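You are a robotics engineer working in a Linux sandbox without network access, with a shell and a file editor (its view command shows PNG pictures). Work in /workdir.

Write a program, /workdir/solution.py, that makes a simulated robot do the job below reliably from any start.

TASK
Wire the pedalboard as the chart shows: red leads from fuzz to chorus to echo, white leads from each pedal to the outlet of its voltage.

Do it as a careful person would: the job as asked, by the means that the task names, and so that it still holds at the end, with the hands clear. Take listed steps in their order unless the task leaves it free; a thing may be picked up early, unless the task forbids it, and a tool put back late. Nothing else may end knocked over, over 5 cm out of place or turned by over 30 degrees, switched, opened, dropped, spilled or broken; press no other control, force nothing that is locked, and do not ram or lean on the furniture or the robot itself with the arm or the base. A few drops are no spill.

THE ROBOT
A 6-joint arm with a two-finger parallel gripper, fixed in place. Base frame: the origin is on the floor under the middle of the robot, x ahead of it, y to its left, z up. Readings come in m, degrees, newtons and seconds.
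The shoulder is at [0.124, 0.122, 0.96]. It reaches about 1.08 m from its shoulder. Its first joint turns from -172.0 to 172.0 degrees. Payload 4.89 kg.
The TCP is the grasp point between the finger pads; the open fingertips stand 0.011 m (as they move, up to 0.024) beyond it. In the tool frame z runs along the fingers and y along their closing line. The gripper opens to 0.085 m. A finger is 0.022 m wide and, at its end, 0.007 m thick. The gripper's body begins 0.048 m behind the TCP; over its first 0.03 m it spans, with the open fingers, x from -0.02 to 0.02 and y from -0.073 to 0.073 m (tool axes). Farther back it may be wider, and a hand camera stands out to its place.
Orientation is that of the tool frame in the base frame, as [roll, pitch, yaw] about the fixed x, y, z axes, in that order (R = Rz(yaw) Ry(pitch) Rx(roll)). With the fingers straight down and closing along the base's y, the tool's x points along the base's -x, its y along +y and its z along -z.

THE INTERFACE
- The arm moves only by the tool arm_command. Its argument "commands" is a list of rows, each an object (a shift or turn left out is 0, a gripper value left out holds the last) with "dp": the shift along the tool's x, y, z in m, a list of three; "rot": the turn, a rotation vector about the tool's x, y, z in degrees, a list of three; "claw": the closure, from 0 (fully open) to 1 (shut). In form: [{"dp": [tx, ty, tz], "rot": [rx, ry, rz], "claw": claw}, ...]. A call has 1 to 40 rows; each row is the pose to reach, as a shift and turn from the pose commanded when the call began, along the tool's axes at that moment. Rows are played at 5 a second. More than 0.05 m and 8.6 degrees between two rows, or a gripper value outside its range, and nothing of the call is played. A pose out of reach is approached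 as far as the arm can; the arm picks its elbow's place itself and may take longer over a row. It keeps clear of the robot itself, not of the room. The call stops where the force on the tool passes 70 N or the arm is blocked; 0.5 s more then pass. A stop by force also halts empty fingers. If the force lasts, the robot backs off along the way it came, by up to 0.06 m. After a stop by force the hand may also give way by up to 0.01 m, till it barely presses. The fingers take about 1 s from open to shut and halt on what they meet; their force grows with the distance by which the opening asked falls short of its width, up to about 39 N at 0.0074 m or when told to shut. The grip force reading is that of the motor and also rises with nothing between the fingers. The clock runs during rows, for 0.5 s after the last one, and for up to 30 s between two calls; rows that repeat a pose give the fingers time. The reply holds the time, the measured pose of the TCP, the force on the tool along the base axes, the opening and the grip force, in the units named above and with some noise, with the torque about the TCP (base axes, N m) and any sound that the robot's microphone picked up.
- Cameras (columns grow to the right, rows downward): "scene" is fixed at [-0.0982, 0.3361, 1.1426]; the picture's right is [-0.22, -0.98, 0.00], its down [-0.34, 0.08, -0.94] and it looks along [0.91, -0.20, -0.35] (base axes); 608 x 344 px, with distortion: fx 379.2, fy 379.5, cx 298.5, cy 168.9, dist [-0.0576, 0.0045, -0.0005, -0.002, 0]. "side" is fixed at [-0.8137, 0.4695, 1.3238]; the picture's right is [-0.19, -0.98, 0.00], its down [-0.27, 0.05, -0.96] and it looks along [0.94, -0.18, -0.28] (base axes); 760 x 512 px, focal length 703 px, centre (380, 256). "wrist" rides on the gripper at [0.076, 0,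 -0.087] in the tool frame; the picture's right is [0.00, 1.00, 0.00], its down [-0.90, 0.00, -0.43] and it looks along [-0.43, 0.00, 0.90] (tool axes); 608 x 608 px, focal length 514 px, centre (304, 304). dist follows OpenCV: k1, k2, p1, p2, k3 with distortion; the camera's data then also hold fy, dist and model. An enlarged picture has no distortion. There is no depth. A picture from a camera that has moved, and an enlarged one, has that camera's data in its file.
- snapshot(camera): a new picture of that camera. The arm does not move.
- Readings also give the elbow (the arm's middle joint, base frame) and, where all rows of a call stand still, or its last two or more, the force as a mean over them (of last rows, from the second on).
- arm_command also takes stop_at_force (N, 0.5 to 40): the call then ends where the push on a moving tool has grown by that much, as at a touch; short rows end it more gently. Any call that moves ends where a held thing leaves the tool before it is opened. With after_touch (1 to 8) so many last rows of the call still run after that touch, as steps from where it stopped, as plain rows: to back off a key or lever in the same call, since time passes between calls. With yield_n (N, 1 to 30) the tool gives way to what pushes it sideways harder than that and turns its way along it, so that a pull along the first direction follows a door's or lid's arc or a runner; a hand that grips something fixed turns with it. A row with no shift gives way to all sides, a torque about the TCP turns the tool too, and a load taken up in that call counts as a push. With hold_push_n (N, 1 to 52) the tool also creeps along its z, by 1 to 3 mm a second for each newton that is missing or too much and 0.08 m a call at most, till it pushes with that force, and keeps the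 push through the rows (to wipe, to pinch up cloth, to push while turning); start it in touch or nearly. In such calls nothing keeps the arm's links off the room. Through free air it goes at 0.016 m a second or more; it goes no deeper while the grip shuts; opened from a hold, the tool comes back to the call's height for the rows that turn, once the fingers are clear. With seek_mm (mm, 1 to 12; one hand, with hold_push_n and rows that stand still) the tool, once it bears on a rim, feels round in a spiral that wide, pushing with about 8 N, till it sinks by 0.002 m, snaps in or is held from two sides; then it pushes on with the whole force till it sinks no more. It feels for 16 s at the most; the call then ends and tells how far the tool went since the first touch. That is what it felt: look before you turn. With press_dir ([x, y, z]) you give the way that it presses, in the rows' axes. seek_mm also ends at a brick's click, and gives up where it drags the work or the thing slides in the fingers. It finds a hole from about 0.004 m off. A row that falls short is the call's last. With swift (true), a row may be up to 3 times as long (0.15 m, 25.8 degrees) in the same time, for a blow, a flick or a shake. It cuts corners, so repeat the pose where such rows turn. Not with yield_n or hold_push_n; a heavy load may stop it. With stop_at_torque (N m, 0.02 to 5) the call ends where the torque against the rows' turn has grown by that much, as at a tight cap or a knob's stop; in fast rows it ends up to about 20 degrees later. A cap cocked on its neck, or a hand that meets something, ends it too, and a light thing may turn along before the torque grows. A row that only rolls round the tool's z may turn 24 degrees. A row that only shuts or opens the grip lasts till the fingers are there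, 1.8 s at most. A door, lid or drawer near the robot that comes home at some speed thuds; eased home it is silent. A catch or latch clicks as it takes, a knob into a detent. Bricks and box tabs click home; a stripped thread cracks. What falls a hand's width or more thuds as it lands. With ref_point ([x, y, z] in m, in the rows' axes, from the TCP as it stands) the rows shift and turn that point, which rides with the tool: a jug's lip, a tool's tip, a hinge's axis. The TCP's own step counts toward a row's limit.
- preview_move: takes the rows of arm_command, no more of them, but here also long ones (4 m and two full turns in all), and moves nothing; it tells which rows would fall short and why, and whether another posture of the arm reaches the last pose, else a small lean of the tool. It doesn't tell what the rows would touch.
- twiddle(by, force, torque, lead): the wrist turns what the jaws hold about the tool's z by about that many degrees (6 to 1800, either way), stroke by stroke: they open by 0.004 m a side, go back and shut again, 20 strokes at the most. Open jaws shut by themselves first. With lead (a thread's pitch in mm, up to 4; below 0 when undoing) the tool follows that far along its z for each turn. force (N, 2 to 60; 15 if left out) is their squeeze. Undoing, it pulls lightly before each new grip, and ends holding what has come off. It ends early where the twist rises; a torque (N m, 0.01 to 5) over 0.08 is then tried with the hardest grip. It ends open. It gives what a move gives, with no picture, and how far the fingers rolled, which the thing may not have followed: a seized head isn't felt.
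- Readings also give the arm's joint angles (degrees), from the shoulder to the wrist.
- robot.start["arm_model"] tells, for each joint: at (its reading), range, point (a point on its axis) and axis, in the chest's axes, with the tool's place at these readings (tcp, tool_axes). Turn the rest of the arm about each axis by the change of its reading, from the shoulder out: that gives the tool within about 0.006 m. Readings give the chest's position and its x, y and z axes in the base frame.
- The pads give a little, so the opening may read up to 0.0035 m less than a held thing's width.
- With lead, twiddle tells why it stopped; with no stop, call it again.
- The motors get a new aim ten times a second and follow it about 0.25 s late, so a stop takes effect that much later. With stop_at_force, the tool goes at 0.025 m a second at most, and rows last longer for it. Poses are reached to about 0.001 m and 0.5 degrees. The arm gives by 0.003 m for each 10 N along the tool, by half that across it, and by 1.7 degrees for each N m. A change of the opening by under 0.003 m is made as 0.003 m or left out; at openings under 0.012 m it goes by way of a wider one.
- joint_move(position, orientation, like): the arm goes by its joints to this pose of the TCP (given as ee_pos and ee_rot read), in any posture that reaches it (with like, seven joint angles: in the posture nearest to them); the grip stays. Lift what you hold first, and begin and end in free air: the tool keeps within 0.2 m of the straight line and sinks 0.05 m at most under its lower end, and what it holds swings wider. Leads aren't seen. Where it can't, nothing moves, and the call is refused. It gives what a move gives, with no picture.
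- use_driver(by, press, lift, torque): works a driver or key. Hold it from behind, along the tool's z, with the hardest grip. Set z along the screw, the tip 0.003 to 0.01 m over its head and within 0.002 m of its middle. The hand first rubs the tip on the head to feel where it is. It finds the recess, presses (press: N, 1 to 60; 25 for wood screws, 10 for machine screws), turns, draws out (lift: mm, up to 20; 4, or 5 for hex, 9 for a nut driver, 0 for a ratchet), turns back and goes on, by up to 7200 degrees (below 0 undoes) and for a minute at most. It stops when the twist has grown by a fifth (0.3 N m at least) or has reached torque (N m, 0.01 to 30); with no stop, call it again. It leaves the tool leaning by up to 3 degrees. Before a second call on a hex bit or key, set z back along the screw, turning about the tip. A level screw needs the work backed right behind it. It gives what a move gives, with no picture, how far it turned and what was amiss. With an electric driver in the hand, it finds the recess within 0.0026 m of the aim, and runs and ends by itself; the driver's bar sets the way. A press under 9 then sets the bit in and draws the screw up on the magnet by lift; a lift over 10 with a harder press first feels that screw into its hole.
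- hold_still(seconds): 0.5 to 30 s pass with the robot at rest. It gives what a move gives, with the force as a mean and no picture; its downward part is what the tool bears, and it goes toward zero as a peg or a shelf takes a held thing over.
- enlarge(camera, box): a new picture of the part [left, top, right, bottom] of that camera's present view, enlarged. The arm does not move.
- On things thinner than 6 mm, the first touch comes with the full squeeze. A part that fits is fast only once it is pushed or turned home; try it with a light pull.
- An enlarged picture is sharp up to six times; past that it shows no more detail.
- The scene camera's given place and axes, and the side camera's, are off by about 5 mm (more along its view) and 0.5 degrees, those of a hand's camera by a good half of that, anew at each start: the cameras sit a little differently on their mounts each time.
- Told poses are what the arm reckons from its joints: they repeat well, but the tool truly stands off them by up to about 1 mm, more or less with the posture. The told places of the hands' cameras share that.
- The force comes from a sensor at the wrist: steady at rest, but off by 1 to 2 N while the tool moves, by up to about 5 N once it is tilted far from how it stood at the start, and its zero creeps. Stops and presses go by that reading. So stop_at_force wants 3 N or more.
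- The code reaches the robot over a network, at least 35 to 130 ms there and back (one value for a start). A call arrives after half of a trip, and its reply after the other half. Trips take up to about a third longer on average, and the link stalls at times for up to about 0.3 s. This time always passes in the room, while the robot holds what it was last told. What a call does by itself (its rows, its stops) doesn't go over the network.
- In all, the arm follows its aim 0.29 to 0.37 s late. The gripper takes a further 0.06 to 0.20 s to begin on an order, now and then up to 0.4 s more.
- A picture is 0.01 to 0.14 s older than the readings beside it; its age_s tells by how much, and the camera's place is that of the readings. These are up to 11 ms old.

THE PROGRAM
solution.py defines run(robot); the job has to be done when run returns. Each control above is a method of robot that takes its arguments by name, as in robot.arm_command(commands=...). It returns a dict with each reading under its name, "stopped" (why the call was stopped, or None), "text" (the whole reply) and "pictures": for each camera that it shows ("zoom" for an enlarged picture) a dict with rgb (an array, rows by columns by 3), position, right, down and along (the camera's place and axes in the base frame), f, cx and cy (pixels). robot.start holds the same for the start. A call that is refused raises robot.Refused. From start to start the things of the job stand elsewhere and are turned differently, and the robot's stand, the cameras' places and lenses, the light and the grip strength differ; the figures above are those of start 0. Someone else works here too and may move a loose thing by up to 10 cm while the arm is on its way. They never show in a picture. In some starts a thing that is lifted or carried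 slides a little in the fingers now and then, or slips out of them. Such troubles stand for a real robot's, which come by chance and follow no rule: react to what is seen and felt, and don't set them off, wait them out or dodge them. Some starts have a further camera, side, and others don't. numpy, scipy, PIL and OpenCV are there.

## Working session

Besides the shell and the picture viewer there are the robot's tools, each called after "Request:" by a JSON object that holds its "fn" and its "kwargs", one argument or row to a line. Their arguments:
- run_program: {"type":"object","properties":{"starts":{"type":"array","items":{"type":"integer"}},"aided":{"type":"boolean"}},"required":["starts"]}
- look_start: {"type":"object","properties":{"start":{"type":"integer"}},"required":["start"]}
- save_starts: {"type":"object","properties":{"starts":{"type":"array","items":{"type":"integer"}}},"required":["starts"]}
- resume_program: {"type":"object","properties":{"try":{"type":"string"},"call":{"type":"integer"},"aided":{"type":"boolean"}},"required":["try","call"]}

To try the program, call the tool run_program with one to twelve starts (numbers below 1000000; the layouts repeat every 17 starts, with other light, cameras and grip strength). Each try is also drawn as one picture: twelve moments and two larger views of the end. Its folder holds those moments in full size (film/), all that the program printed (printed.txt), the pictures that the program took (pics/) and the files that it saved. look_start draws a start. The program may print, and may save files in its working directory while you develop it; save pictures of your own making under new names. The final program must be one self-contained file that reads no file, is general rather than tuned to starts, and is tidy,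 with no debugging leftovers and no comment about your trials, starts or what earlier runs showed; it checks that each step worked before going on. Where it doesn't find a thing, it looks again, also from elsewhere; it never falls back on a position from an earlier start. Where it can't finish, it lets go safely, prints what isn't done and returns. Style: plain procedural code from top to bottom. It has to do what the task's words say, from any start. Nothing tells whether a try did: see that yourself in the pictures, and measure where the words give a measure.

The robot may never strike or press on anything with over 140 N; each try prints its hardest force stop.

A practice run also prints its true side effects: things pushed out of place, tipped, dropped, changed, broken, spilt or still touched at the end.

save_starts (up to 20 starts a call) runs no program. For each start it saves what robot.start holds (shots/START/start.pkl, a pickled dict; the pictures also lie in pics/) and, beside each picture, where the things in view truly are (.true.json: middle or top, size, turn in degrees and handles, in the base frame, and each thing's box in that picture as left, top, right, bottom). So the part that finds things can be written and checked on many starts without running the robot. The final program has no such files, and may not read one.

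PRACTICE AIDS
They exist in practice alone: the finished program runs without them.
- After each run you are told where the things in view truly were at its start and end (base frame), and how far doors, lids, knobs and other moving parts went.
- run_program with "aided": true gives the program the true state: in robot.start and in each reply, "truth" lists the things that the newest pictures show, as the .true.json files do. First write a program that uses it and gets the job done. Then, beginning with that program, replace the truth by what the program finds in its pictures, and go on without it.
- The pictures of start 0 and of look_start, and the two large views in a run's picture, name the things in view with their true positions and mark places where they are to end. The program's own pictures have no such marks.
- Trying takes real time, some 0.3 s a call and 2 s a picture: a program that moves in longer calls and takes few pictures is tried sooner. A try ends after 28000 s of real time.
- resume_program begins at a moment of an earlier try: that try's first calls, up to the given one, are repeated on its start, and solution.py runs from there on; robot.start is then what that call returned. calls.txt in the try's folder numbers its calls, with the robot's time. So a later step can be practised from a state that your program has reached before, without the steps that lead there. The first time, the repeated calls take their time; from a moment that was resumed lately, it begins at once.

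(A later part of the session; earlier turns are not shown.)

Request:
{"fn": "run_program", "kwargs": {
  "starts": [136,137,138,139,140,141,142,143,144,145,146,147],
  "aided": false
}}

```text
start 136: the program ran to its end; ended at 1010 s after 426 calls; force stops 0; side effects: none; picture: runs/034_start136/film.png
truly, at the start (base frame, m): patch lead middle [0.753, 0.2, 0.743]; patch plug middle [0.606, 0.337, 0.746], turned 49.0 degrees; patch plug middle [0.9, 0.063, 0.746], turned 49.0 degrees; patch lead middle [0.801, 0.083, 0.743]; patch plug middle [0.66, 0.225, 0.746], turned 47.0 degrees; patch plug middle [0.943, -0.06, 0.746], turned 47.0 degrees; power lead middle [0.649, 0.19, 0.742]; power plug middle [0.473, 0.347, 0.746], turned -132.0 degrees; power plug middle [0.825, 0.033, 0.746], turned -132.0 degrees; power lead middle [0.738, 0.045, 0.742]; power plug middle [0.569, 0.209, 0.746], turned -134.0 degrees; power plug middle [0.907, -0.12, 0.746], turned -134.0 degrees; power lead middle [0.579, 0.165, 0.742]; power plug middle [0.4, 0.319, 0.746], turned -131.0 degrees; power plug middle [0.758, 0.012, 0.746], turned -131.0 degrees; pedalboard middle [0.839, 0.292, 0.781], turned -48.0 degrees
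truly, at the end (base frame, m): patch lead middle [0.655, 0.226, 0.762]; patch plug middle [0.802, 0.21, 0.781], turned -142.0 degrees; patch plug middle [0.659, 0.367, 0.781], turned -46.0 degrees; patch lead middle [0.786, 0.061, 0.76]; patch plug middle [0.897, 0.105, 0.781], turned -171.0 degrees; patch plug middle [0.85, 0.157, 0.781], turned -38.0 degrees; power lead middle [0.743, 0.116, 0.762]; power plug middle [0.918, 0.075, 0.781], turned 139.0 degrees; power plug middle [0.726, 0.285, 0.781], turned -52.0 degrees; power lead middle [0.688, 0.151, 0.759]; power plug middle [0.822, 0.18, 0.781], turned 134.0 degrees; power plug middle [0.75, 0.258, 0.781], turned -51.0 degrees; power lead middle [0.574, 0.273, 0.757]; power plug middle [0.702, 0.312, 0.781], turned 150.0 degrees; power plug middle [0.631, 0.39, 0.781], turned -47.0 degrees
The pedalboard is wired.

start 137: the program ran to its end; ended at 1356 s after 550 calls; force stops 0; side effects: none; picture: runs/034_start137/film.png
truly, at the start (base frame, m): patch lead middle [0.767, 0.243, 0.743]; patch plug middle [0.624, 0.385, 0.746], turned 48.0 degrees; patch plug middle [0.909, 0.101, 0.746], turned 47.0 degrees; patch lead middle [0.773, 0.186, 0.743]; patch plug middle [0.631, 0.328, 0.746], turned 48.0 degrees; patch plug middle [0.915, 0.044, 0.746], turned 47.0 degrees; power lead middle [0.75, 0.113, 0.744]; power plug middle [0.609, 0.302, 0.746], turned -136.0 degrees; power plug middle [0.885, -0.079, 0.746], turned 36.0 degrees; power lead middle [0.745, 0.132, 0.743]; power plug middle [0.569, 0.285, 0.746], turned -137.0 degrees; power plug middle [0.915, -0.027, 0.746], turned -136.0 degrees; power lead middle [0.66, 0.206, 0.742]; power plug middle [0.509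, 0.386, 0.746], turned -143.0 degrees; power plug middle [0.809, 0.023, 0.746], turned -148.0 degrees
truly, at the end (base frame, m): patch lead middle [0.828, 0.114, 0.76]; patch plug middle [0.88, 0.216, 0.781], turned 141.0 degrees; patch plug middle [0.933, 0.171, 0.781], turned 105.0 degrees; patch lead middle [0.679, 0.256, 0.762]; patch plug middle [0.825, 0.262, 0.781], turned -85.0 degrees; patch plug middle [0.662, 0.399, 0.781], turned 118.0 degrees; power lead middle [0.592, 0.294, 0.757]; power plug middle [0.631, 0.418, 0.781], turned 139.0 degrees; power plug middle [0.713, 0.35, 0.781], turned 140.0 degrees; power lead middle [0.72, 0.187, 0.759]; power plug middle [0.849, 0.235, 0.781], turned -91.0 degrees; power plug middle [0.768, 0.304, 0.781], turned -40.0 degrees; power lead middle [0.786, 0.157, 0.761]; power plug middle [0.957, 0.144, 0.781], turned 139.0 degrees; power plug middle [0.74, 0.326, 0.781], turned 140.0 degrees
the plug did not go into its jack
the fingers did not close on what they should
The pedalboard is wired.

start 138: the program ran to its end; ended at 1159 s after 497 calls; force stops 0; side effects: none; picture: runs/034_start138/film.png
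truly, at the start (base frame, m): patch lead middle [0.497, 0.204, 0.743]; patch plug middle [0.356, 0.347, 0.746], turned 47.0 degrees; patch plug middle [0.639, 0.061, 0.746], turned 46.0 degrees; patch lead middle [0.581, 0.094, 0.743]; patch plug middle [0.437, 0.234, 0.746], turned 48.0 degrees; patch plug middle [0.725, -0.047, 0.746], turned 47.0 degrees; power lead middle [0.453, 0.16, 0.743]; power plug middle [0.281, 0.317, 0.746], turned -133.0 degrees; power plug middle [0.582, -0.028, 0.746], turned 126.0 degrees; power lead middle [0.544, 0.044, 0.742]; power plug middle [0.385, 0.2, 0.746], turned -151.0 degrees; power plug middle [0.726, -0.092, 0.746], turned -141.0 degrees; power lead middle [0.453, 0.052, 0.742]; power plug middle [0.296, 0.228, 0.746], turned -138.0 degrees; power plug middle [0.611, -0.123, 0.746], turned -138.0 degrees
truly, at the end (base frame, m): patch lead middle [0.491, 0.145, 0.76]; patch plug middle [0.636, 0.133, 0.781], turned -63.0 degrees; patch plug middle [0.492, 0.287, 0.781], turned -46.0 degrees; patch lead middle [0.623, -0.016, 0.76]; patch plug middle [0.686, 0.08, 0.781], turned 136.0 degrees; patch plug middle [0.734, 0.029, 0.781], turned 47.0 degrees; power lead middle [0.579, 0.039, 0.761]; power plug middle [0.754, -0.001, 0.781], turned -63.0 degrees; power plug middle [0.56, 0.206, 0.781], turned 36.0 degrees; power lead middle [0.521, 0.077, 0.758]; power plug middle [0.657, 0.103, 0.781], turned -163.0 degrees; power plug middle [0.585, 0.18, 0.781], turned -47.0 degrees; power lead middle [0.41, 0.192, 0.757]; power plug middle [0.536, 0.233, 0.781], turned 166.0 degrees; power plug middle [0.463, 0.31, 0.781], turned -49.0 degrees
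The pedalboard is wired.

start 139: the program ran to its end; ended at 1305 s after 524 calls; force stops 0; side effects: none; picture: runs/034_start139/film.png
truly, at the start (base frame, m): patch lead middle [0.751, 0.204, 0.744]; patch plug middle [0.613, 0.35, 0.746], turned 45.0 degrees; patch plug middle [0.867, 0.042, 0.747], turned 120.0 degrees; patch lead middle [0.865, 0.086, 0.743]; patch plug middle [0.741, 0.242, 0.746], turned 119.0 degrees; patch plug middle [1.0, -0.063, 0.746], turned 43.0 degrees; power lead middle [0.673, 0.177, 0.742]; power plug middle [0.5, 0.337, 0.746], turned -133.0 degrees; power plug middle [0.846, 0.016, 0.746], turned -133.0 degrees; power lead middle [0.745, 0.074, 0.742]; power plug middle [0.563, 0.225, 0.746], turned -130.0 degrees; power plug middle [0.926, -0.077, 0.746], turned -130.0 degrees; power lead middle [0.62, 0.125, 0.742]; power plug middle [0.471, 0.307, 0.746], turned -141.0 degrees; power plug middle [0.768, -0.059, 0.746], turned -141.0 degrees; humbucker middle [0.438, 0.72, 0.771], turned -45.0 degrees
truly, at the end (base frame, m): patch lead middle [0.671, 0.2, 0.775]; patch plug middle [0.66, 0.346, 0.781], turned 149.0 degrees; patch plug middle [0.81, 0.197, 0.781], turned 56.0 degrees; patch lead middle [0.811, 0.039, 0.761]; patch plug middle [0.861, 0.146, 0.781], turned -45.0 degrees; patch plug middle [0.911, 0.097, 0.781], turned -53.0 degrees; power lead middle [0.753, 0.108, 0.767]; power plug middle [0.933, 0.068, 0.781], turned -31.0 degrees; power plug middle [0.732, 0.268, 0.781], turned -44.0 degrees; power lead middle [0.706, 0.123, 0.762]; power plug middle [0.832, 0.168, 0.781], turned 137.0 degrees; power plug middle [0.757, 0.243, 0.781], turned -38.0 degrees; power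 lead middle [0.579, 0.249, 0.759]; power plug middle [0.706, 0.293, 0.781], turned -44.0 degrees; power plug middle [0.631, 0.368, 0.781], turned -44.0 degrees
the lead is held back
The pedalboard is wired.

start 140: the program ran to its end; ended at 1473 s after 595 calls; force stops 0; side effects: none; picture: runs/034_start140/film.png
truly, at the start (base frame, m): patch lead middle [0.779, 0.206, 0.743]; patch plug middle [0.634, 0.345, 0.746], turned 52.0 degrees; patch plug middle [0.922, 0.065, 0.746], turned 47.0 degrees; patch lead middle [0.857, 0.1, 0.744]; patch plug middle [0.76, 0.274, 0.747], turned 113.0 degrees; patch plug middle [0.979, -0.059, 0.746], turned 40.0 degrees; power lead middle [0.796, 0.086, 0.742]; power plug middle [0.634, 0.257, 0.746], turned -137.0 degrees; power plug middle [0.957, -0.086, 0.746], turned -137.0 degrees; power lead middle [0.629, 0.126, 0.743]; power plug middle [0.45, 0.28, 0.746], turned -132.0 degrees; power plug middle [0.808, -0.027, 0.746], turned 142.0 degrees; power lead middle [0.7, 0.109, 0.742]; power plug middle [0.577, 0.31, 0.746], turned -149.0 degrees; power plug middle [0.822, -0.093, 0.746], turned -148.0 degrees
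truly, at the end (base frame, m): patch lead middle [0.676, 0.236, 0.76]; patch plug middle [0.821, 0.219, 0.781], turned -154.0 degrees; patch plug middle [0.681, 0.378, 0.781], turned 58.0 degrees; patch lead middle [0.8, 0.077, 0.765]; patch plug middle [0.868, 0.165, 0.781], turned -49.0 degrees; patch plug middle [0.915, 0.112, 0.781], turned -49.0 degrees; power lead middle [0.772, 0.115, 0.757]; power plug middle [0.747, 0.295, 0.781], turned -72.0 degrees; power plug middle [0.934, 0.081, 0.781], turned 116.0 degrees; power lead middle [0.601, 0.28, 0.757]; power plug middle [0.654, 0.402, 0.781], turned -49.0 degrees; power plug middle [0.723, 0.322, 0.781], turned 11.0 degrees; power lead middle [0.717, 0.148, 0.757]; power plug middle [0.841, 0.188, 0.781], turned -134.0 degrees; power plug middle [0.771, 0.268, 0.781], turned -28.0 degrees
the lead has slipped in the fingers or out of them
the plug did not go into its jack
The pedalboard is wired.

start 141: the program ran to its end; ended at 1280 s after 507 calls; force stops 0; side effects: none; picture: runs/034_start141/film.png
truly, at the start (base frame, m): patch lead middle [0.545, 0.193, 0.743]; patch plug middle [0.403, 0.335, 0.746], turned 47.0 degrees; patch plug middle [0.687, 0.051, 0.746], turned 47.0 degrees; patch lead middle [0.612, 0.068, 0.744]; patch plug middle [0.442, 0.174, 0.747], turned 90.0 degrees; patch plug middle [0.756, -0.071, 0.746], turned 48.0 degrees; power lead middle [0.47, 0.186, 0.742]; power plug middle [0.324, 0.371, 0.746], turned -144.0 degrees; power plug middle [0.62, 0.004, 0.746], turned -142.0 degrees; power lead middle [0.442, 0.156, 0.742]; power plug middle [0.296, 0.341, 0.746], turned -142.0 degrees; power plug middle [0.588, -0.029, 0.746],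 turned -142.0 degrees; power lead middle [0.505, 0.013, 0.742]; power plug middle [0.339, 0.18, 0.746], turned -135.0 degrees; power plug middle [0.672, -0.154, 0.746], turned -135.0 degrees; pedalboard middle [0.629, 0.292, 0.781], turned -39.0 degrees
truly, at the end (base frame, m): patch lead middle [0.458, 0.197, 0.761]; patch plug middle [0.439, 0.337, 0.781], turned -69.0 degrees; patch plug middle [0.605, 0.205, 0.781], turned 107.0 degrees; patch lead middle [0.61, 0.062, 0.759]; patch plug middle [0.661, 0.16, 0.781], turned 142.0 degrees; patch plug middle [0.716, 0.117, 0.781], turned 104.0 degrees; power lead middle [0.57, 0.097, 0.76]; power plug middle [0.741, 0.09, 0.781], turned -55.0 degrees; power plug middle [0.519, 0.267, 0.781], turned 141.0 degrees; power lead middle [0.501, 0.13, 0.759]; power plug middle [0.63, 0.179, 0.781], turned -42.0 degrees; power plug middle [0.547, 0.245, 0.781], turned -38.0 degrees; power lead middle [0.376, 0.227, 0.757]; power plug middle [0.49, 0.289, 0.781], turned -39.0 degrees; power plug middle [0.407, 0.356, 0.781], turned -40.0 degrees
the jacks are not where the pedals seem to be
the fingers met something over the bench
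The pedalboard is wired.

start 142: the program ran to its end; ended at 1218 s after 497 calls; force stops 0; side effects: none; picture: runs/034_start142/film.png
truly, at the start (base frame, m): patch lead middle [0.764, 0.278, 0.743]; patch plug middle [0.623, 0.42, 0.746], turned 44.0 degrees; patch plug middle [0.92, 0.151, 0.746], turned 56.0 degrees; patch lead middle [0.744, 0.225, 0.744]; patch plug middle [0.608, 0.373, 0.746], turned 54.0 degrees; patch plug middle [0.894, 0.091, 0.746], turned 59.0 degrees; power lead middle [0.862, 0.141, 0.742]; power plug middle [0.662, 0.265, 0.746], turned -127.0 degrees; power plug middle [1.063, 0.019, 0.746], turned -120.0 degrees; power lead middle [0.796, 0.116, 0.742]; power plug middle [0.612, 0.263, 0.746], turned -130.0 degrees; power plug middle [0.981, -0.03, 0.746], turned -131.0 degrees; power lead middle [0.69, 0.124, 0.742]; power plug middle [0.516, 0.283, 0.746], turned -132.0 degrees; power plug middle [0.865, -0.035, 0.746], turned -132.0 degrees
truly, at the end (base frame, m): patch lead middle [0.698, 0.269, 0.761]; patch plug middle [0.843, 0.25, 0.781], turned -93.0 degrees; patch plug middle [0.704, 0.41, 0.781], turned -28.0 degrees; patch lead middle [0.822, 0.102, 0.761]; patch plug middle [0.935, 0.142, 0.781], turned 134.0 degrees; patch plug middle [0.889, 0.195, 0.781], turned 102.0 degrees; power lead middle [0.621, 0.315, 0.758]; power plug middle [0.746, 0.354, 0.781], turned -49.0 degrees; power plug middle [0.677, 0.434, 0.781], turned 133.0 degrees; power lead middle [0.787, 0.15, 0.761]; power plug middle [0.955, 0.111, 0.781], turned 126.0 degrees; power plug middle [0.77, 0.327, 0.781], turned 122.0 degrees; power lead middle [0.732, 0.186, 0.758]; power plug middle [0.862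, 0.219, 0.781], turned -50.0 degrees; power plug middle [0.793, 0.299, 0.781], turned -21.0 degrees
the fingers did not come down on the bare bench
The pedalboard is wired.

start 143: the program ran to its end; ended at 1613 s after 666 calls; force stops 0; side effects: none; picture: runs/034_start143/film.png
truly, at the start (base frame, m): patch lead middle [0.62, 0.123, 0.743]; patch plug middle [0.48, 0.266, 0.746], turned 41.0 degrees; patch plug middle [0.777, -0.002, 0.746], turned 55.0 degrees; patch lead middle [0.705, -0.025, 0.744]; patch plug middle [0.568, 0.122, 0.746], turned 50.0 degrees; patch plug middle [0.844, -0.17, 0.746], turned 52.0 degrees; power lead middle [0.674, 0.021, 0.742]; power plug middle [0.528, 0.187, 0.746], turned -165.0 degrees; power plug middle [0.852, -0.126, 0.746], turned -136.0 degrees; power lead middle [0.565, 0.049, 0.742]; power plug middle [0.427, 0.239, 0.746], turned -149.0 degrees; power plug middle [0.707, -0.139, 0.746], turned 71.0 degrees; power lead middle [0.643, -0.085, 0.742]; power plug middle [0.457, 0.059, 0.746], turned -128.0 degrees; power plug middle [0.829, -0.23, 0.746], turned -128.0 degrees; pedalboard middle [0.749, 0.175, 0.781], turned -46.0 degrees
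truly, at the end (base frame, m): patch lead middle [0.716, -0.069, 0.764]; patch plug middle [0.812, -0.01, 0.781], turned 134.0 degrees; patch plug middle [0.763, 0.041, 0.781], turned 134.0 degrees; patch lead middle [0.567, 0.104, 0.76]; patch plug middle [0.567, 0.245, 0.781], turned 137.0 degrees; patch plug middle [0.713, 0.093, 0.781], turned 116.0 degrees; power lead middle [0.659, -0.006, 0.763]; power plug middle [0.636, 0.165, 0.781], turned 135.0 degrees; power plug middle [0.833, -0.04, 0.781], turned 150.0 degrees; power lead middle [0.613, 0.016, 0.759]; power plug middle [0.734, 0.063, 0.781], turned 138.0 degrees; power plug middle [0.661, 0.139, 0.781], turned -32.0 degrees; power lead middle [0.487, 0.148, 0.757]; power plug middle [0.538, 0.268, 0.781], turned 132.0 degrees; power plug middle [0.611, 0.191, 0.781], turned 30.0 degrees
the plug does not snap in
the pedalboard has been moved
the plug has left jack ('echo', -1)
the pedalboard has been moved
the pedalboard has been moved
The pedalboard is wired.

start 144: the program ran to its end; ended at 1430 s after 614 calls; force stops 0; side effects: none; picture: runs/034_start144/film.png
truly, at the start (base frame, m): patch lead middle [0.75, 0.076, 0.743]; patch plug middle [0.606, 0.216, 0.746], turned 48.0 degrees; patch plug middle [0.894, -0.065, 0.746], turned 48.0 degrees; patch lead middle [0.719, 0.049, 0.743]; patch plug middle [0.574, 0.188, 0.746], turned 49.0 degrees; patch plug middle [0.865, -0.09, 0.746], turned 48.0 degrees; power lead middle [0.766, -0.05, 0.742]; power plug middle [0.594, 0.113, 0.746], turned -134.0 degrees; power plug middle [0.936, -0.212, 0.746], turned -134.0 degrees; power lead middle [0.741, -0.079, 0.742]; power plug middle [0.564, 0.077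, 0.746], turned -131.0 degrees; power plug middle [0.917, -0.235, 0.746], turned -132.0 degrees; power lead middle [0.593, 0.029, 0.742]; power plug middle [0.439, 0.208, 0.746], turned -139.0 degrees; power plug middle [0.747, -0.149, 0.746], turned -139.0 degrees; pedalboard middle [0.871, 0.128, 0.781], turned -47.0 degrees
truly, at the end (base frame, m): patch lead middle [0.687, 0.064, 0.76]; patch plug middle [0.834, 0.047, 0.781], turned -62.0 degrees; patch plug middle [0.69, 0.203, 0.781], turned 99.0 degrees; patch lead middle [0.818, -0.103, 0.761]; patch plug middle [0.93, -0.058, 0.781], turned 170.0 degrees; patch plug middle [0.882, -0.006, 0.781], turned -46.0 degrees; power lead middle [0.775, -0.046, 0.761]; power plug middle [0.95, -0.088, 0.781], turned -39.0 degrees; power plug middle [0.758, 0.121, 0.781], turned 128.0 degrees; power lead middle [0.605, 0.11, 0.756]; power plug middle [0.734, 0.148, 0.78], turned -121.0 degrees; power plug middle [0.662, 0.226, 0.781], turned -48.0 degrees; power lead middle [0.727, -0.022, 0.758]; power plug middle [0.854, 0.017, 0.781], turned -52.0 degrees; power plug middle [0.783, 0.095, 0.781], turned 135.0 degrees
the lead has slipped in the fingers or out of them
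the lead has slipped in the fingers or out of them
The pedalboard is wired.

start 145: the program ran to its end; ended at 1195 s after 487 calls; force stops 0; side effects: none; picture: runs/034_start145/film.png
truly, at the start (base frame, m): patch lead middle [0.736, 0.277, 0.744]; patch plug middle [0.589, 0.414, 0.746], turned -135.0 degrees; patch plug middle [0.883, 0.14, 0.746], turned 48.0 degrees; patch lead middle [0.82, 0.169, 0.744]; patch plug middle [0.665, 0.297, 0.746], turned -130.0 degrees; patch plug middle [0.97, 0.036, 0.746], turned 49.0 degrees; power lead middle [0.713, 0.211, 0.742]; power plug middle [0.544, 0.375, 0.746], turned -134.0 degrees; power plug middle [0.882, 0.047, 0.746], turned -134.0 degrees; power lead middle [0.835, 0.148, 0.742]; power plug middle [0.707, 0.346, 0.746], turned -145.0 degrees; power plug middle [0.959, -0.053, 0.746], turned -148.0 degrees; power lead middle [0.668, 0.142, 0.742]; power plug middle [0.492, 0.298, 0.746], turned -132.0 degrees; power plug middle [0.844, -0.015, 0.746], turned -132.0 degrees
truly, at the end (base frame, m): patch lead middle [0.676, 0.304, 0.761]; patch plug middle [0.821, 0.286, 0.781], turned -79.0 degrees; patch plug middle [0.676, 0.441, 0.781], turned -43.0 degrees; patch lead middle [0.807, 0.139, 0.76]; patch plug middle [0.919, 0.183, 0.781], turned 135.0 degrees; patch plug middle [0.871, 0.234, 0.781], turned 76.0 degrees; power lead middle [0.711, 0.221, 0.759]; power plug middle [0.842, 0.256, 0.781], turned 111.0 degrees; power plug middle [0.77, 0.334, 0.781], turned -47.0 degrees; power lead middle [0.765, 0.191, 0.761]; power plug middle [0.939, 0.153, 0.781], turned -34.0 degrees; power plug middle [0.745, 0.36, 0.781], turned 136.0 degrees; power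 lead middle [0.598, 0.342, 0.756]; power plug middle [0.648, 0.463, 0.781], turned 135.0 degrees; power plug middle [0.72, 0.386, 0.781], turned 129.0 degrees
the fingers did not close on what they should
The pedalboard is wired.

start 146: the program ran to its end; ended at 1149 s after 489 calls; force stops 0; side effects: none; picture: runs/034_start146/film.png
truly, at the start (base frame, m): patch lead middle [0.704, 0.321, 0.743]; patch plug middle [0.595, 0.49, 0.748], turned -55.0 degrees; patch plug middle [0.812, 0.152, 0.746], turned 35.0 degrees; patch lead middle [0.819, 0.112, 0.744]; patch plug middle [0.672, 0.247, 0.746], turned 43.0 degrees; patch plug middle [0.984, -0.004, 0.746], turned -124.0 degrees; power lead middle [0.725, 0.198, 0.742]; power plug middle [0.596, 0.395, 0.746], turned -148.0 degrees; power plug middle [0.844, -0.004, 0.746], turned 30.0 degrees; power lead middle [0.745, 0.109, 0.742]; power plug middle [0.586, 0.283, 0.746], turned -137.0 degrees; power plug middle [0.904, -0.065, 0.746], turned -137.0 degrees; power lead middle [0.573, 0.153, 0.742]; power plug middle [0.416, 0.328, 0.746], turned -138.0 degrees; power plug middle [0.73, -0.023, 0.746], turned -138.0 degrees
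truly, at the end (base frame, m): patch lead middle [0.706, 0.197, 0.76]; patch plug middle [0.696, 0.341, 0.781], turned 138.0 degrees; patch plug middle [0.85, 0.195, 0.781], turned 129.0 degrees; patch lead middle [0.844, 0.048, 0.76]; patch plug middle [0.902, 0.146, 0.781], turned 139.0 degrees; patch plug middle [0.953, 0.098, 0.781], turned -15.0 degrees; power lead middle [0.8, 0.097, 0.761]; power plug middle [0.976, 0.069, 0.781], turned -53.0 degrees; power plug middle [0.77, 0.264, 0.781], turned 125.0 degrees; power lead middle [0.744, 0.125, 0.758]; power plug middle [0.873, 0.167, 0.781], turned -53.0 degrees; power plug middle [0.796, 0.24, 0.781], turned -41.0 degrees; power lead middle [0.617, 0.244, 0.756]; power plug middle [0.744, 0.289, 0.781], turned -73.0 degrees; power plug middle [0.667, 0.362, 0.781], turned -42.0 degrees
The pedalboard is wired.

start 147: the program ran to its end; ended at 2038 s after 780 calls; force stops 0; side effects: none; picture: runs/034_start147/film.png
truly, at the start (base frame, m): patch lead middle [0.721, 0.227, 0.743]; patch plug middle [0.576, 0.367, 0.746], turned 48.0 degrees; patch plug middle [0.865, 0.087, 0.746], turned 48.0 degrees; patch lead middle [0.793, 0.099, 0.743]; patch plug middle [0.651, 0.241, 0.746], turned 47.0 degrees; patch plug middle [0.934, -0.043, 0.746], turned 47.0 degrees; power lead middle [0.6, 0.216, 0.743]; power plug middle [0.412, 0.355, 0.746], turned -134.0 degrees; power plug middle [0.788, 0.077, 0.746], turned -141.0 degrees; power lead middle [0.61, 0.16, 0.743]; power plug middle [0.493, 0.364, 0.746], turned -161.0 degrees; power plug middle [0.741, -0.035, 0.746], turned -140.0 degrees; power lead middle [0.643, 0.108, 0.743]; power plug middle [0.507,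 0.295, 0.746], turned 118.0 degrees; power plug middle [0.788, -0.073, 0.746], turned -154.0 degrees
truly, at the end (base frame, m): patch lead middle [0.637, 0.255, 0.761]; patch plug middle [0.785, 0.252, 0.781], turned -76.0 degrees; patch plug middle [0.628, 0.394, 0.781], turned -35.0 degrees; patch lead middle [0.783, 0.103, 0.76]; patch plug middle [0.838, 0.203, 0.781], turned 141.0 degrees; patch plug middle [0.89, 0.156, 0.781], turned 19.0 degrees; power lead middle [0.738, 0.151, 0.761]; power plug middle [0.913, 0.128, 0.781], turned 138.0 degrees; power plug middle [0.703, 0.319, 0.781], turned 137.0 degrees; power lead middle [0.712, 0.175, 0.76]; power plug middle [0.729, 0.295, 0.781], turned 170.0 degrees; power plug middle [0.808, 0.224, 0.781], turned -42.0 degrees; power lead middle [0.576, 0.289, 0.761]; power plug middle [0.676, 0.343, 0.781], turned -40.0 degrees; power plug middle [0.597, 0.414, 0.781], turned 138.0 degrees
the lead is held back
the lead is held back
the lead is held back
the lead is held back
the lead can't be moved from where it lies
the lead is held back
the plug has left jack ('chorus', 0)
the fingers did not close on what they should
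The pedalboard is wired.
```

```bash
cd /workdir && cmp solution.py tmp/final_b.py && echo same && wc -l solution.py && cat tmp/ver.py && ls runs | tail -15
```

```text
same
1370 solution.py
import numpy as np, sys
want = [[-177, 35], [107, 177], [-213, -107], [-71, 213], [-35, 71]]
for line in sys.stdin:
    s, t = line.split(':')
    P = np.array([[float(v) for v in p.split()] for p in t.split(';')]).reshape(5, 2, 2)
    W = P[2:].reshape(-1, 2); o = W[W[:, 1].argmax()]; e = W[W[:, 1].argmin()]
    u = (e - o) / np.linalg.norm(e - o); n = np.array([-u[1], u[0]])
    x = np.sort((P - o) @ u - 213, axis=1); y = (P - o) @ n
    got = np.array(sorted(x[:2].tolist()) + sorted(x[2:].tolist()))
    print(s, 'worst miss of its jack %.1f mm; worst depth off %.1f mm' % (np.abs(got - want).max(), max(np.abs(y[:2] - 5.25).max(), np.abs(y[2:]).max())))
033_start133
033_start134
033_start135
034_start136
034_start137
034_start138
034_start139
034_start140
034_start141
034_start142
034_start143
034_start144
034_start145
034_start146
034_start147
```

```bash
cd /workdir && python3 tmp/ver.py <<'EOF'
136:802 210 659 367;897 105 850 157;918 75 726 285;822 180 750 258;702 312 631 390
137:880 216 933 171;825 262 662 399;631 418 713 350;849 235 768 304;957 144 740 326
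138:636 133 492 287;686 80 734 29;754 -1 560 206;657 103 585 180;536 233 463 310
139:660 346 810 197;861 146 911 97;933 68 732 268;832 168 757 243;706 293 631 368
140:821 219 681 378;868 165 915 112;747 295 934 81;654 402 723 322;841 188 771 268
141:439 337 605 205;661 160 716 117;741 90 519 267;630 179 547 245;490 289 407 356
142:843 250 704 410;935 142 889 195;746 354 677 434;955 111 770 327;862 219 793 299
143:812 -10 763 41;567 245 713 93;636 165 833 -40;734 63 661 139;538 268 611 191
144:834 47 690 203;930 -58 882 -6;950 -88 758 121;734 148 662 226;854 17 783 95
145:821 286 676 441;919 183 871 234;842 256 770 334;939 153 745 360;648 463 720 386
146:696 341 850 195;902 146 953 98;976 69 770 264;873 167 796 240;744 289 667 362
147:785 252 628 394;838 203 890 156;913 128 703 319;729 295 808 224;676 343 597 414
EOF
ls runs/034_start147 runs/034_start143; cat runs/034_start147/printed.txt; echo ----; cat runs/034_start143/printed.txt
```

```text
136 worst miss of its jack 0.5 mm; worst depth off 0.9 mm
137 worst miss of its jack 0.9 mm; worst depth off 0.9 mm
138 worst miss of its jack 0.6 mm; worst depth off 0.7 mm
139 worst miss of its jack 0.5 mm; worst depth off 0.7 mm
140 worst miss of its jack 0.7 mm; worst depth off 0.8 mm
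141 worst miss of its jack 1.1 mm; worst depth off 0.7 mm
142 worst miss of its jack 0.6 mm; worst depth off 0.7 mm
143 worst miss of its jack 0.7 mm; worst depth off 0.5 mm
144 worst miss of its jack 0.4 mm; worst depth off 0.6 mm
145 worst miss of its jack 0.8 mm; worst depth off 0.7 mm
146 worst miss of its jack 0.9 mm; worst depth off 0.5 mm
147 worst miss of its jack 0.4 mm; worst depth off 0.8 mm
runs/034_start143:
calls.txt
film
film.png
pics
printed.txt
solution.py

runs/034_start147:
calls.txt
film
film.png
pics
printed.txt
solution.py
the lead is held back
the lead is held back
the lead is held back
the lead is held back
the lead can't be moved from where it lies
the lead is held back
the plug has left jack ('chorus', 0)
the fingers did not close on what they should
The pedalboard is wired.
----
the plug does not snap in
the pedalboard has been moved
the plug has left jack ('echo', -1)
the pedalboard has been moved
the pedalboard has been moved
The pedalboard is wired.
```

View /workdir/runs/034_start147/film.png

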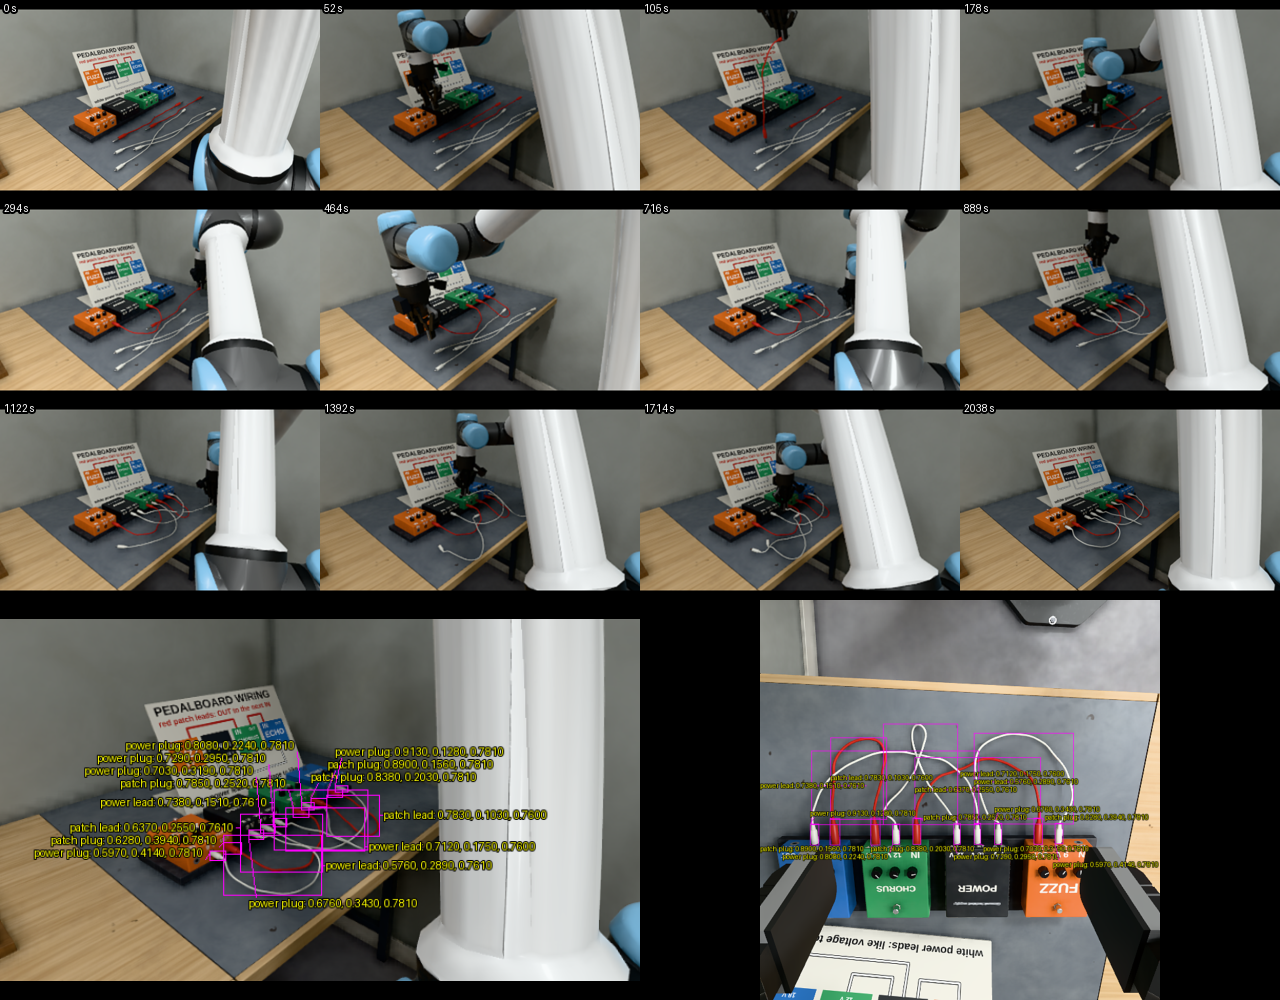

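```bash
cd /workdir && python3 -m py_compile solution.py && echo compiles; grep -nE "open\(|imwrite|imread|pickle|truth|np\.load|np\.save|\bos\." solution.py; echo "-- trial words:"; grep -niE "start [0-9]|trial|earlier run|debug|todo" solution.py; echo "-- same as the tried file:"; for d in runs/033_start* runs/034_start*; do cmp -s solution.py $d/solution.py && echo -n "y" || echo -n "N"; done; echo; for d in runs/033_start* runs/034_start*; do echo "$d: $(tr '\n' ';' < $d/printed.txt)"; done
```

```text
compiles
-- trial words:
-- same as the tried file:
yyyyyyyyyyyyyyyyyyyyyyyy
runs/033_start124: The pedalboard is wired.;
runs/033_start125: The pedalboard is wired.;
runs/033_start126: The pedalboard is wired.;
runs/033_start127: The pedalboard is wired.;
runs/033_start128: the fingers did not come down on the bare bench;the fingers did not close on what they should;The pedalboard is wired.;
runs/033_start129: The pedalboard is wired.;
runs/033_start130: The pedalboard is wired.;
runs/033_start131: The pedalboard is wired.;
runs/033_start132: the plug has left jack ('fuzz', 1);The pedalboard is wired.;
runs/033_start133: The pedalboard is wired.;
runs/033_start134: The pedalboard is wired.;
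runs/033_start135: The pedalboard is wired.;
runs/034_start136: The pedalboard is wired.;
runs/034_start137: the plug did not go into its jack;the fingers did not close on what they should;The pedalboard is wired.;
runs/034_start138: The pedalboard is wired.;
runs/034_start139: the lead is held back;The pedalboard is wired.;
runs/034_start140: the lead has slipped in the fingers or out of them;the plug did not go into its jack;The pedalboard is wired.;
runs/034_start141: the jacks are not where the pedals seem to be;the fingers met something over the bench;The pedalboard is wired.;
runs/034_start142: the fingers did not come down on the bare bench;The pedalboard is wired.;
runs/034_start143: the plug does not snap in;the pedalboard has been moved;the plug has left jack ('echo', -1);the pedalboard has been moved;the pedalboard has been moved;The pedalboard is wired.;
runs/034_start144: the lead has slipped in the fingers or out of them;the lead has slipped in the fingers or out of them;The pedalboard is wired.;
runs/034_start145: the fingers did not close on what they should;The pedalboard is wired.;
runs/034_start146: The pedalboard is wired.;
runs/034_start147: the lead is held back;the lead is held back;the lead is held back;the lead is held back;the lead can't be moved from where it lies;the lead is held back;the plug has left jack ('chorus', 0);the fingers did not close on what they should;The pedalboard is wired.;
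```

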